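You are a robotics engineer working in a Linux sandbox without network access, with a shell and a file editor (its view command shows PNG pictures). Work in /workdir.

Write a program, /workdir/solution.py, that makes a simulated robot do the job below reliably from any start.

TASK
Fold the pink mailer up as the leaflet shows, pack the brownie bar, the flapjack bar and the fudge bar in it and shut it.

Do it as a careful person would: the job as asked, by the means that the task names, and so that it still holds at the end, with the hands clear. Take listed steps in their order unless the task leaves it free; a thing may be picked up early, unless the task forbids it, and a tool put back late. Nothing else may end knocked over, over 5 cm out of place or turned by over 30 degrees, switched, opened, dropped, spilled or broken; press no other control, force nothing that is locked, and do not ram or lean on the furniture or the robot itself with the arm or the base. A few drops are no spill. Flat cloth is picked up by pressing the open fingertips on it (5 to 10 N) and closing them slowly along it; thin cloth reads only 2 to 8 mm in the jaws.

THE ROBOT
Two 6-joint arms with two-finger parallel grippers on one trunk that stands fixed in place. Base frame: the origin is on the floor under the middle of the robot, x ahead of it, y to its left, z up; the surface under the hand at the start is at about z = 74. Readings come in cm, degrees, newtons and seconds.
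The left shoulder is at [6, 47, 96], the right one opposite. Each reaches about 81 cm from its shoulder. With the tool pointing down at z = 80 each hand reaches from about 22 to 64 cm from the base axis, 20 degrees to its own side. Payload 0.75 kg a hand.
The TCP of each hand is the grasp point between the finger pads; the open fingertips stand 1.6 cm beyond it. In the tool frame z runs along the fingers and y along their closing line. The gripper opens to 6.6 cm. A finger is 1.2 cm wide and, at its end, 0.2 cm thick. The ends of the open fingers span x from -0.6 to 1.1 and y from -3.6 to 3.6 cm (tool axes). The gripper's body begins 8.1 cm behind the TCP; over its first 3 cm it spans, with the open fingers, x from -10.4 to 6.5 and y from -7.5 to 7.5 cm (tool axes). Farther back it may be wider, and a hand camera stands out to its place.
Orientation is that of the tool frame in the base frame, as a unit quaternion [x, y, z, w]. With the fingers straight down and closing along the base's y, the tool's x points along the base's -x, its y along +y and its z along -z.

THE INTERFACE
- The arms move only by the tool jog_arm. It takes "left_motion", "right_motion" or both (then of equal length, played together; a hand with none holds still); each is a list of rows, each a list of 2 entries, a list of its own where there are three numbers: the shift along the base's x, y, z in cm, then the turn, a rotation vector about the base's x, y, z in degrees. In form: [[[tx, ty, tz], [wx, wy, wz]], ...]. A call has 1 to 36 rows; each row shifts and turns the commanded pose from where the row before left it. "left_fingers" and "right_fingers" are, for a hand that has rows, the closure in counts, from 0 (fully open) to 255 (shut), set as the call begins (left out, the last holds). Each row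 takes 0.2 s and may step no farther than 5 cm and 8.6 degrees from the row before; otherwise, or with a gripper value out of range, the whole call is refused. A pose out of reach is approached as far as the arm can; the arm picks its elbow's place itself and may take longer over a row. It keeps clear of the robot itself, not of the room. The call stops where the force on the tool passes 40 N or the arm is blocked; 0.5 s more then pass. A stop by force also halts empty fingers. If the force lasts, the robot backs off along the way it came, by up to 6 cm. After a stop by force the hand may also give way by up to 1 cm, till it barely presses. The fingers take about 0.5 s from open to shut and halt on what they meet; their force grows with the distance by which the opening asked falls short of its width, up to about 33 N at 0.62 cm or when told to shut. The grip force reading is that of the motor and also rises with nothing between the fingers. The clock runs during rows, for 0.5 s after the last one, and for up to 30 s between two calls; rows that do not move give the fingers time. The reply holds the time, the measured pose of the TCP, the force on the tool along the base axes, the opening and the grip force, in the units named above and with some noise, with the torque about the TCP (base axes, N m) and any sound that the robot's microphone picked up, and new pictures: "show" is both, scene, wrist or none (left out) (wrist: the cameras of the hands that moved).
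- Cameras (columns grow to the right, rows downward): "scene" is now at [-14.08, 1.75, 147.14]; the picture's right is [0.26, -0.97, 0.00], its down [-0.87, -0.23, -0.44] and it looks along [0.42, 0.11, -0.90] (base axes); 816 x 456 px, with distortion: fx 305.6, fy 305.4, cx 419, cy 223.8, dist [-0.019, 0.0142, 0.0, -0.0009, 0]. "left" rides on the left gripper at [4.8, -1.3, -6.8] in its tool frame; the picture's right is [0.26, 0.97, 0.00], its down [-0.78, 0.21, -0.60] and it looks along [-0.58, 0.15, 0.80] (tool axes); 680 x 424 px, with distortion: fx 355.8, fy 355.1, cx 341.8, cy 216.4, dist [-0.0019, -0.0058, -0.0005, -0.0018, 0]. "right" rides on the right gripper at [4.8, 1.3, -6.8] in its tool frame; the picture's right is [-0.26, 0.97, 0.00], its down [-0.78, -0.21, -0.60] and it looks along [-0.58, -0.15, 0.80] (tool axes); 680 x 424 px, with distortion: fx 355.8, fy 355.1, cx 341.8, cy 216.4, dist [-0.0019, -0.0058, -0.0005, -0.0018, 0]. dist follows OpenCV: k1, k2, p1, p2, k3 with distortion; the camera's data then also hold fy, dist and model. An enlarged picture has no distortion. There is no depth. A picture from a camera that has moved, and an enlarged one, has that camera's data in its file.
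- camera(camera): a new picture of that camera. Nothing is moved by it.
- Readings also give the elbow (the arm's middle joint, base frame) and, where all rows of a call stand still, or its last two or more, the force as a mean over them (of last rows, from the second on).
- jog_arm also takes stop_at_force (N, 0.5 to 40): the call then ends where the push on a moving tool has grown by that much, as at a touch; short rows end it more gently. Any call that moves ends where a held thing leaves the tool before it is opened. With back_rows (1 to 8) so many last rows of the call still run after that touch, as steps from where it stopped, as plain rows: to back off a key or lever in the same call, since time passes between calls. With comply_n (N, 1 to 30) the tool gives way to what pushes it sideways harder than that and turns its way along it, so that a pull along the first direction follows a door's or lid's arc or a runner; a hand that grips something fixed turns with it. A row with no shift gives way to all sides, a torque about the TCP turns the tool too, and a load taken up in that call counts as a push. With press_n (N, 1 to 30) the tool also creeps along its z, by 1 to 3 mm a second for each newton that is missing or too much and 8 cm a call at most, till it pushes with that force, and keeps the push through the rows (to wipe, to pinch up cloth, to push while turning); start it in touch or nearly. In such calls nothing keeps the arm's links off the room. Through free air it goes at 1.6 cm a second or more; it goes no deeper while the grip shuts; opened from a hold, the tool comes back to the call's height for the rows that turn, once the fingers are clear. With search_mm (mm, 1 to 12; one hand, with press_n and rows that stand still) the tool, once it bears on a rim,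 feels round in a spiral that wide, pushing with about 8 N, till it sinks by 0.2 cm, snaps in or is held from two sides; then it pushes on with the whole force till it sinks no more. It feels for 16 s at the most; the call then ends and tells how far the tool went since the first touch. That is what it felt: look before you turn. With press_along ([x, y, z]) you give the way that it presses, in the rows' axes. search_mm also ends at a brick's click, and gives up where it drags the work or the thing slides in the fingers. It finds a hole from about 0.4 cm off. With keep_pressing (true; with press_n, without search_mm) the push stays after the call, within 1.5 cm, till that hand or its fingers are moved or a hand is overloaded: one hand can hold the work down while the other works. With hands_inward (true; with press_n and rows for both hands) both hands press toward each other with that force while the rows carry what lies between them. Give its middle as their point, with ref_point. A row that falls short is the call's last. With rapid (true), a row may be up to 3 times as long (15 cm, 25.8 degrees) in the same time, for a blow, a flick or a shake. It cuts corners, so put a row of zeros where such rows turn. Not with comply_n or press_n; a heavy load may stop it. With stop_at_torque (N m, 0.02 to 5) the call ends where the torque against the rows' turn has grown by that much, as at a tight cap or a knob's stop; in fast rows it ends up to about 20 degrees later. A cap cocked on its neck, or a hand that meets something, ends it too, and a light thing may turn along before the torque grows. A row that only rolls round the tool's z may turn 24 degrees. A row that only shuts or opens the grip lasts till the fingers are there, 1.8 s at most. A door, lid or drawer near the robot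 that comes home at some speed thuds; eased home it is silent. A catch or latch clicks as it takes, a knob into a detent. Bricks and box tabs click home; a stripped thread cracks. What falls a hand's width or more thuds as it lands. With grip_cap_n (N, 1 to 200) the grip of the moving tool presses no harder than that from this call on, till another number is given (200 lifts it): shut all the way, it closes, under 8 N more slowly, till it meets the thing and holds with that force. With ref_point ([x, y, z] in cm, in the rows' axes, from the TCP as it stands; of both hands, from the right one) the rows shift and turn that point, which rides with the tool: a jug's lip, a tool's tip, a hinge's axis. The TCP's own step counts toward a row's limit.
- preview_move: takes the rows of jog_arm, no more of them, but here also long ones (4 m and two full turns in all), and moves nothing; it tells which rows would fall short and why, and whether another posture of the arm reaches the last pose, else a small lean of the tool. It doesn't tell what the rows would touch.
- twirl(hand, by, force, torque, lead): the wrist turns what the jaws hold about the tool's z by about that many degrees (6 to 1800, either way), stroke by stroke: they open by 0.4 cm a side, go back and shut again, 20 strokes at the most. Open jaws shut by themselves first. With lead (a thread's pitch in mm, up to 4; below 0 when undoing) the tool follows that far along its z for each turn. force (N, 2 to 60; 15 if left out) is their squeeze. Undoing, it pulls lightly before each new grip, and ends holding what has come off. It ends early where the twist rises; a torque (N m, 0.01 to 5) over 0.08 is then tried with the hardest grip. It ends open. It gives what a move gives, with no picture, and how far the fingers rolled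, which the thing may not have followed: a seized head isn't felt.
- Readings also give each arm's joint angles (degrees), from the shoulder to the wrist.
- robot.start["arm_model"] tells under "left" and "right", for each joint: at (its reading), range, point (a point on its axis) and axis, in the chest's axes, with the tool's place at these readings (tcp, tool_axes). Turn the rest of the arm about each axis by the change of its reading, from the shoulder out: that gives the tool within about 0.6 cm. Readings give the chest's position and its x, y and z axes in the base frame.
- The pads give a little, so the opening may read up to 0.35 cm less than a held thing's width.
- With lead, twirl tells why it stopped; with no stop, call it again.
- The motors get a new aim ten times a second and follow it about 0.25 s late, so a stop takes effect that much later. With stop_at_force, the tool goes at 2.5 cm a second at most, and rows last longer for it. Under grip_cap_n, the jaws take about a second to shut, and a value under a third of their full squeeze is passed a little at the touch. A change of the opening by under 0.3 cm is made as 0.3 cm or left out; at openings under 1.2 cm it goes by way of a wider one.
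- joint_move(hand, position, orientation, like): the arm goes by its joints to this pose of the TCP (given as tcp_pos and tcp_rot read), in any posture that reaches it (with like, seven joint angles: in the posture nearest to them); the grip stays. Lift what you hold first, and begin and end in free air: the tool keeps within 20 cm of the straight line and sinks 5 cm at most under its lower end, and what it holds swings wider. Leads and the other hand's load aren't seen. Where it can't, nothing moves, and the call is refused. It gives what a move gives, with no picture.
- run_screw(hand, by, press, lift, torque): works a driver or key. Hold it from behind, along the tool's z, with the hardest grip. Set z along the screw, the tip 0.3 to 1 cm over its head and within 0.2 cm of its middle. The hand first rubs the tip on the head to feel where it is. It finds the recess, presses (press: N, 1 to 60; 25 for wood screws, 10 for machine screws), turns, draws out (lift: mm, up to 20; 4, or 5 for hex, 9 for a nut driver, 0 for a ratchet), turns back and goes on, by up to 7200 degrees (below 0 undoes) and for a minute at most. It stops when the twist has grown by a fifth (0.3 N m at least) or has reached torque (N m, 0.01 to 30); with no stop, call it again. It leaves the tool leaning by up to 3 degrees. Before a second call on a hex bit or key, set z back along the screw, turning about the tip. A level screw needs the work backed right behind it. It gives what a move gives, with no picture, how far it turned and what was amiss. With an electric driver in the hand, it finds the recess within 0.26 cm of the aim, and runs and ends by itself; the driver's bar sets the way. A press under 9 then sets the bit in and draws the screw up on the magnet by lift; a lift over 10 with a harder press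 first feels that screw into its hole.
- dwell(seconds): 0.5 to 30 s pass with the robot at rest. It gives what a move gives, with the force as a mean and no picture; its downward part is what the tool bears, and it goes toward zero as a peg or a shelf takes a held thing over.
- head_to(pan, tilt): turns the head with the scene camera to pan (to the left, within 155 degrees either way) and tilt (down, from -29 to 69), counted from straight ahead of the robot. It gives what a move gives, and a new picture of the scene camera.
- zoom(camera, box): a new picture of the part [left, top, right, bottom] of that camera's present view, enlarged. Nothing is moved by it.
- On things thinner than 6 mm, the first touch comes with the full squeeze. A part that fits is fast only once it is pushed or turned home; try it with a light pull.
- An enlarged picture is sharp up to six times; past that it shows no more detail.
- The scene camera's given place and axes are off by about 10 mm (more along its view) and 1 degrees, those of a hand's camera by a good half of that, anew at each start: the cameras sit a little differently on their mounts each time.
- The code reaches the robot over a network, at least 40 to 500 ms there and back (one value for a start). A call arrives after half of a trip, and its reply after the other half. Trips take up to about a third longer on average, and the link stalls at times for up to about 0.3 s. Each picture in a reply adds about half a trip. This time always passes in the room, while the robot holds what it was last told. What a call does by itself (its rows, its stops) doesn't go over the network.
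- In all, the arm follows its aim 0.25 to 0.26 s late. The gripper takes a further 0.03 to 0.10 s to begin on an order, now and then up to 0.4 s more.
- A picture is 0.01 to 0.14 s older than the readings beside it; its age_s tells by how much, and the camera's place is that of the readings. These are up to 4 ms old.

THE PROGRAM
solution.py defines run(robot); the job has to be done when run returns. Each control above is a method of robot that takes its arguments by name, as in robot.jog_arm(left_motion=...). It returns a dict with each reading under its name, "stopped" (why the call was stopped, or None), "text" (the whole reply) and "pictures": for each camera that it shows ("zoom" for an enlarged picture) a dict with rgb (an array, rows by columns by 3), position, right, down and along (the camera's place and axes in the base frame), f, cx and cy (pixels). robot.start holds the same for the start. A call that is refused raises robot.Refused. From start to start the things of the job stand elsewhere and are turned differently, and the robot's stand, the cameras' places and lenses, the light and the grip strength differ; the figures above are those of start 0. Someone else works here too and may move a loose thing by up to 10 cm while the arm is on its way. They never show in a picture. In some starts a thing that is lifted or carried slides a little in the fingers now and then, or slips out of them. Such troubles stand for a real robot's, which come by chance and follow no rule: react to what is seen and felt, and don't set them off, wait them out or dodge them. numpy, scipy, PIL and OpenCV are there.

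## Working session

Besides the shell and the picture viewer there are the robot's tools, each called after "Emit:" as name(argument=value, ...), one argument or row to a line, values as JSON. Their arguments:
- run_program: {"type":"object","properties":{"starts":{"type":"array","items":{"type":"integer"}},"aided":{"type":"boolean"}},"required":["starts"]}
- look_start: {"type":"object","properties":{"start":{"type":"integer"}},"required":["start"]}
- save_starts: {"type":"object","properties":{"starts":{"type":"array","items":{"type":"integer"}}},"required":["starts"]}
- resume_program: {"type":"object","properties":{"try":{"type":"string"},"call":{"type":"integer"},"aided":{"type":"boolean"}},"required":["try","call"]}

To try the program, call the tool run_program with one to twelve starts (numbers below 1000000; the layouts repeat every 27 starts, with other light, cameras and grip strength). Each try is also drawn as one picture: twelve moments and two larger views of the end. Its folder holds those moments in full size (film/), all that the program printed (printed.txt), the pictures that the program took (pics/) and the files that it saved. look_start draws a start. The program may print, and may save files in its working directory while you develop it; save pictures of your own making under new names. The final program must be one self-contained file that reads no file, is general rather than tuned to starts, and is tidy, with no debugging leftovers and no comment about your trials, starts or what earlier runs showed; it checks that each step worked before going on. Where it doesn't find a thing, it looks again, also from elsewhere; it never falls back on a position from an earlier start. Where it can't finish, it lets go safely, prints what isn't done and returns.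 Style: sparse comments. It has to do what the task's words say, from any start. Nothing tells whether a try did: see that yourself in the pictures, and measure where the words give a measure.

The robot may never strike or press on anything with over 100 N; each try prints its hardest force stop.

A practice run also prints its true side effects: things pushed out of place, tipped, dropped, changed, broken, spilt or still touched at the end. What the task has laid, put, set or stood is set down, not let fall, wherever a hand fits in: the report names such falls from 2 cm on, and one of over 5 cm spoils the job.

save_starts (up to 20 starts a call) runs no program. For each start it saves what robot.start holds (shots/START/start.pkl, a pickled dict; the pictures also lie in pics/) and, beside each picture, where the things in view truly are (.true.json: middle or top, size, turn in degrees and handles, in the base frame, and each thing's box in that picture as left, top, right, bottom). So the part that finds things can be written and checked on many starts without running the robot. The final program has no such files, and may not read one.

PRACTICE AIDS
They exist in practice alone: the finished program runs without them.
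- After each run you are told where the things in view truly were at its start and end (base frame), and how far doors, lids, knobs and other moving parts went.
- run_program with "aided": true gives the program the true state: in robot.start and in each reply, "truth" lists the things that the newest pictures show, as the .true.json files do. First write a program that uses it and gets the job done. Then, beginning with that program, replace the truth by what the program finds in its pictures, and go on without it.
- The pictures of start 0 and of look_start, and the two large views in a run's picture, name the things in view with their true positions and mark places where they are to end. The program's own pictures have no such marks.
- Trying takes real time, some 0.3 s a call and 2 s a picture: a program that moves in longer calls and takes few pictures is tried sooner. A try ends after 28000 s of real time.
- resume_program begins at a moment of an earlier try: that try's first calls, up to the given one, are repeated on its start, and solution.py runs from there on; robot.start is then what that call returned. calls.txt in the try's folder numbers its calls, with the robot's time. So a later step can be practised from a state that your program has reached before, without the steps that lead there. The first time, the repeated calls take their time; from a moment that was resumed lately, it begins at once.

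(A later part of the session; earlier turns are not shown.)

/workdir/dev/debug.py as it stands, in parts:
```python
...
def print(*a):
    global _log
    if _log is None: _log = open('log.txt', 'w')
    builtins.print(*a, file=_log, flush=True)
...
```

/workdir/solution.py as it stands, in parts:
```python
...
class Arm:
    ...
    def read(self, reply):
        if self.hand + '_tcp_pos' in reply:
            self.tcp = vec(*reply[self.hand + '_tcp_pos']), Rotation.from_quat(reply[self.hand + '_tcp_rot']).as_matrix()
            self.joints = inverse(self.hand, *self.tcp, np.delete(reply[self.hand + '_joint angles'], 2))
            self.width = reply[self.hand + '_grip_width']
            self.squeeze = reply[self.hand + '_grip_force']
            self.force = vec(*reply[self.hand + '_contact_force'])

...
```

View /tmp/m.png

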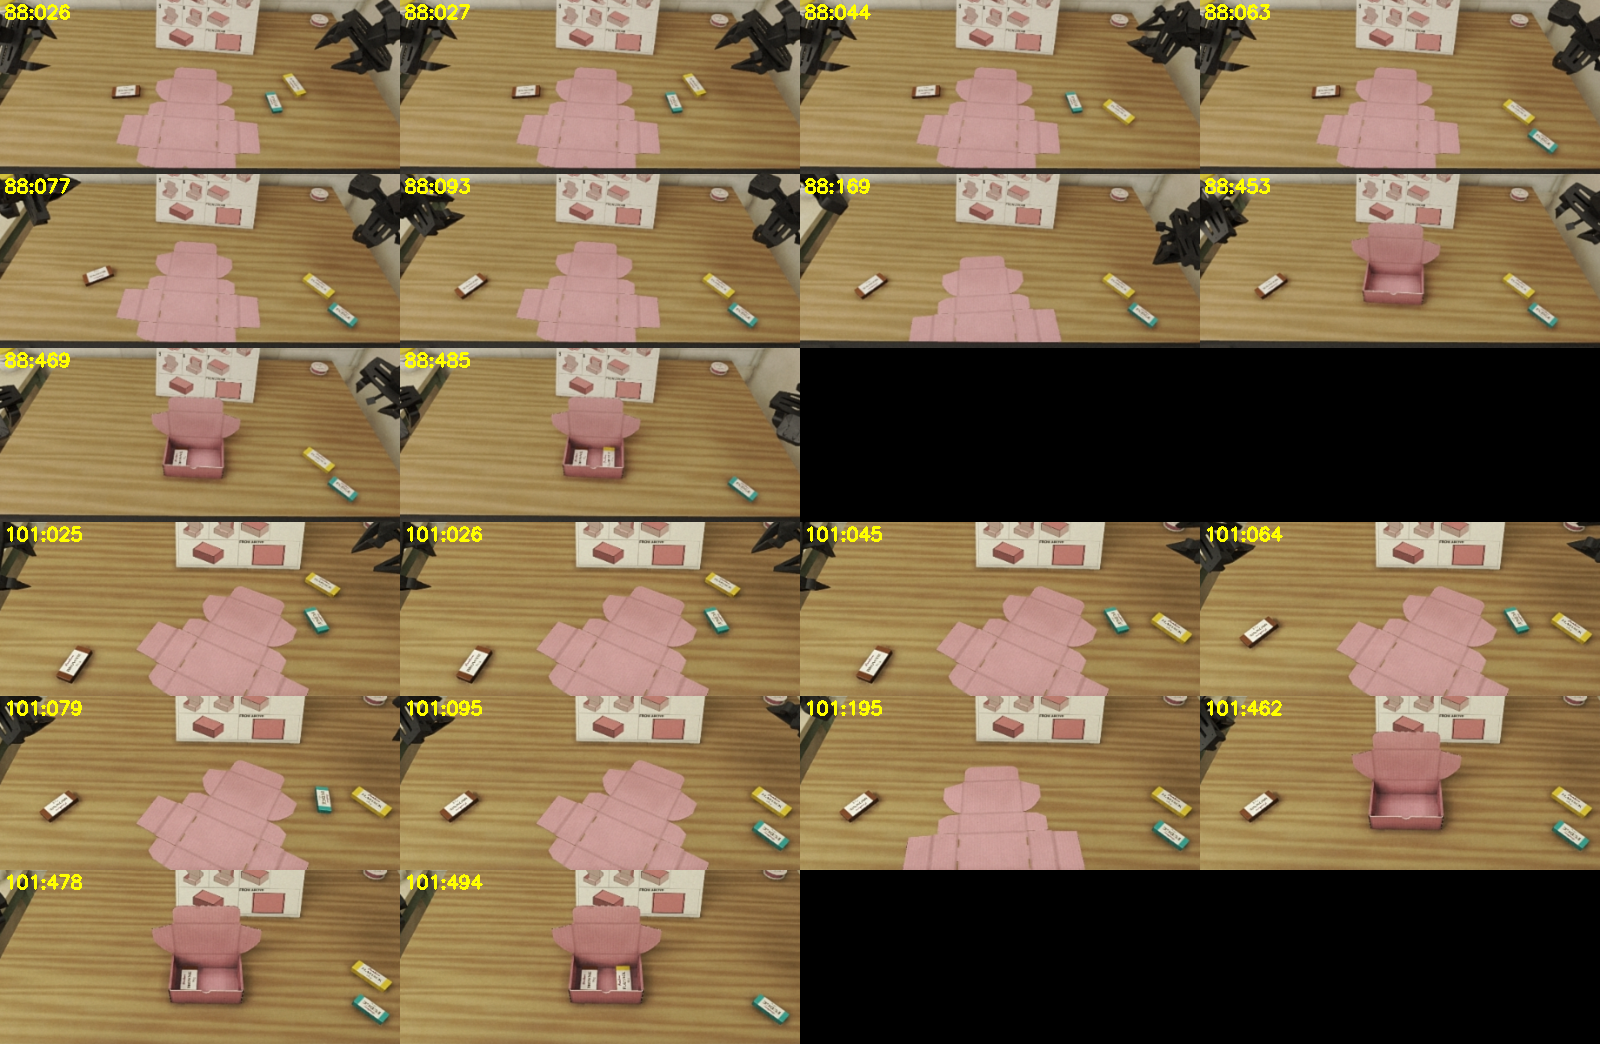

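```bash
cd /workdir && cmp solution.py bak/solution_069.py && echo "identical to the tested build" && python3 -c "import ast;ast.parse(open('solution.py').read());print('parses')" && wc -l solution.py && echo "--- file access / debug leftovers:" && grep -nE "open\(|pickle|np\.load|imread|imwrite|\.save\(|truth|DEBUG|debug" solution.py; echo "--- imports:"; grep -nE "^(import|from) " solution.py
```

```text
identical to the tested build
parses
1771 solution.py
--- file access / debug leftovers:
--- imports:
6:import contextlib
7:import itertools
9:import cv2
10:import numpy as np
11:from scipy.ndimage import map_coordinates, uniform_filter1d
12:from scipy.optimize import least_squares, minimize
13:from scipy.spatial.transform import Rotation
```

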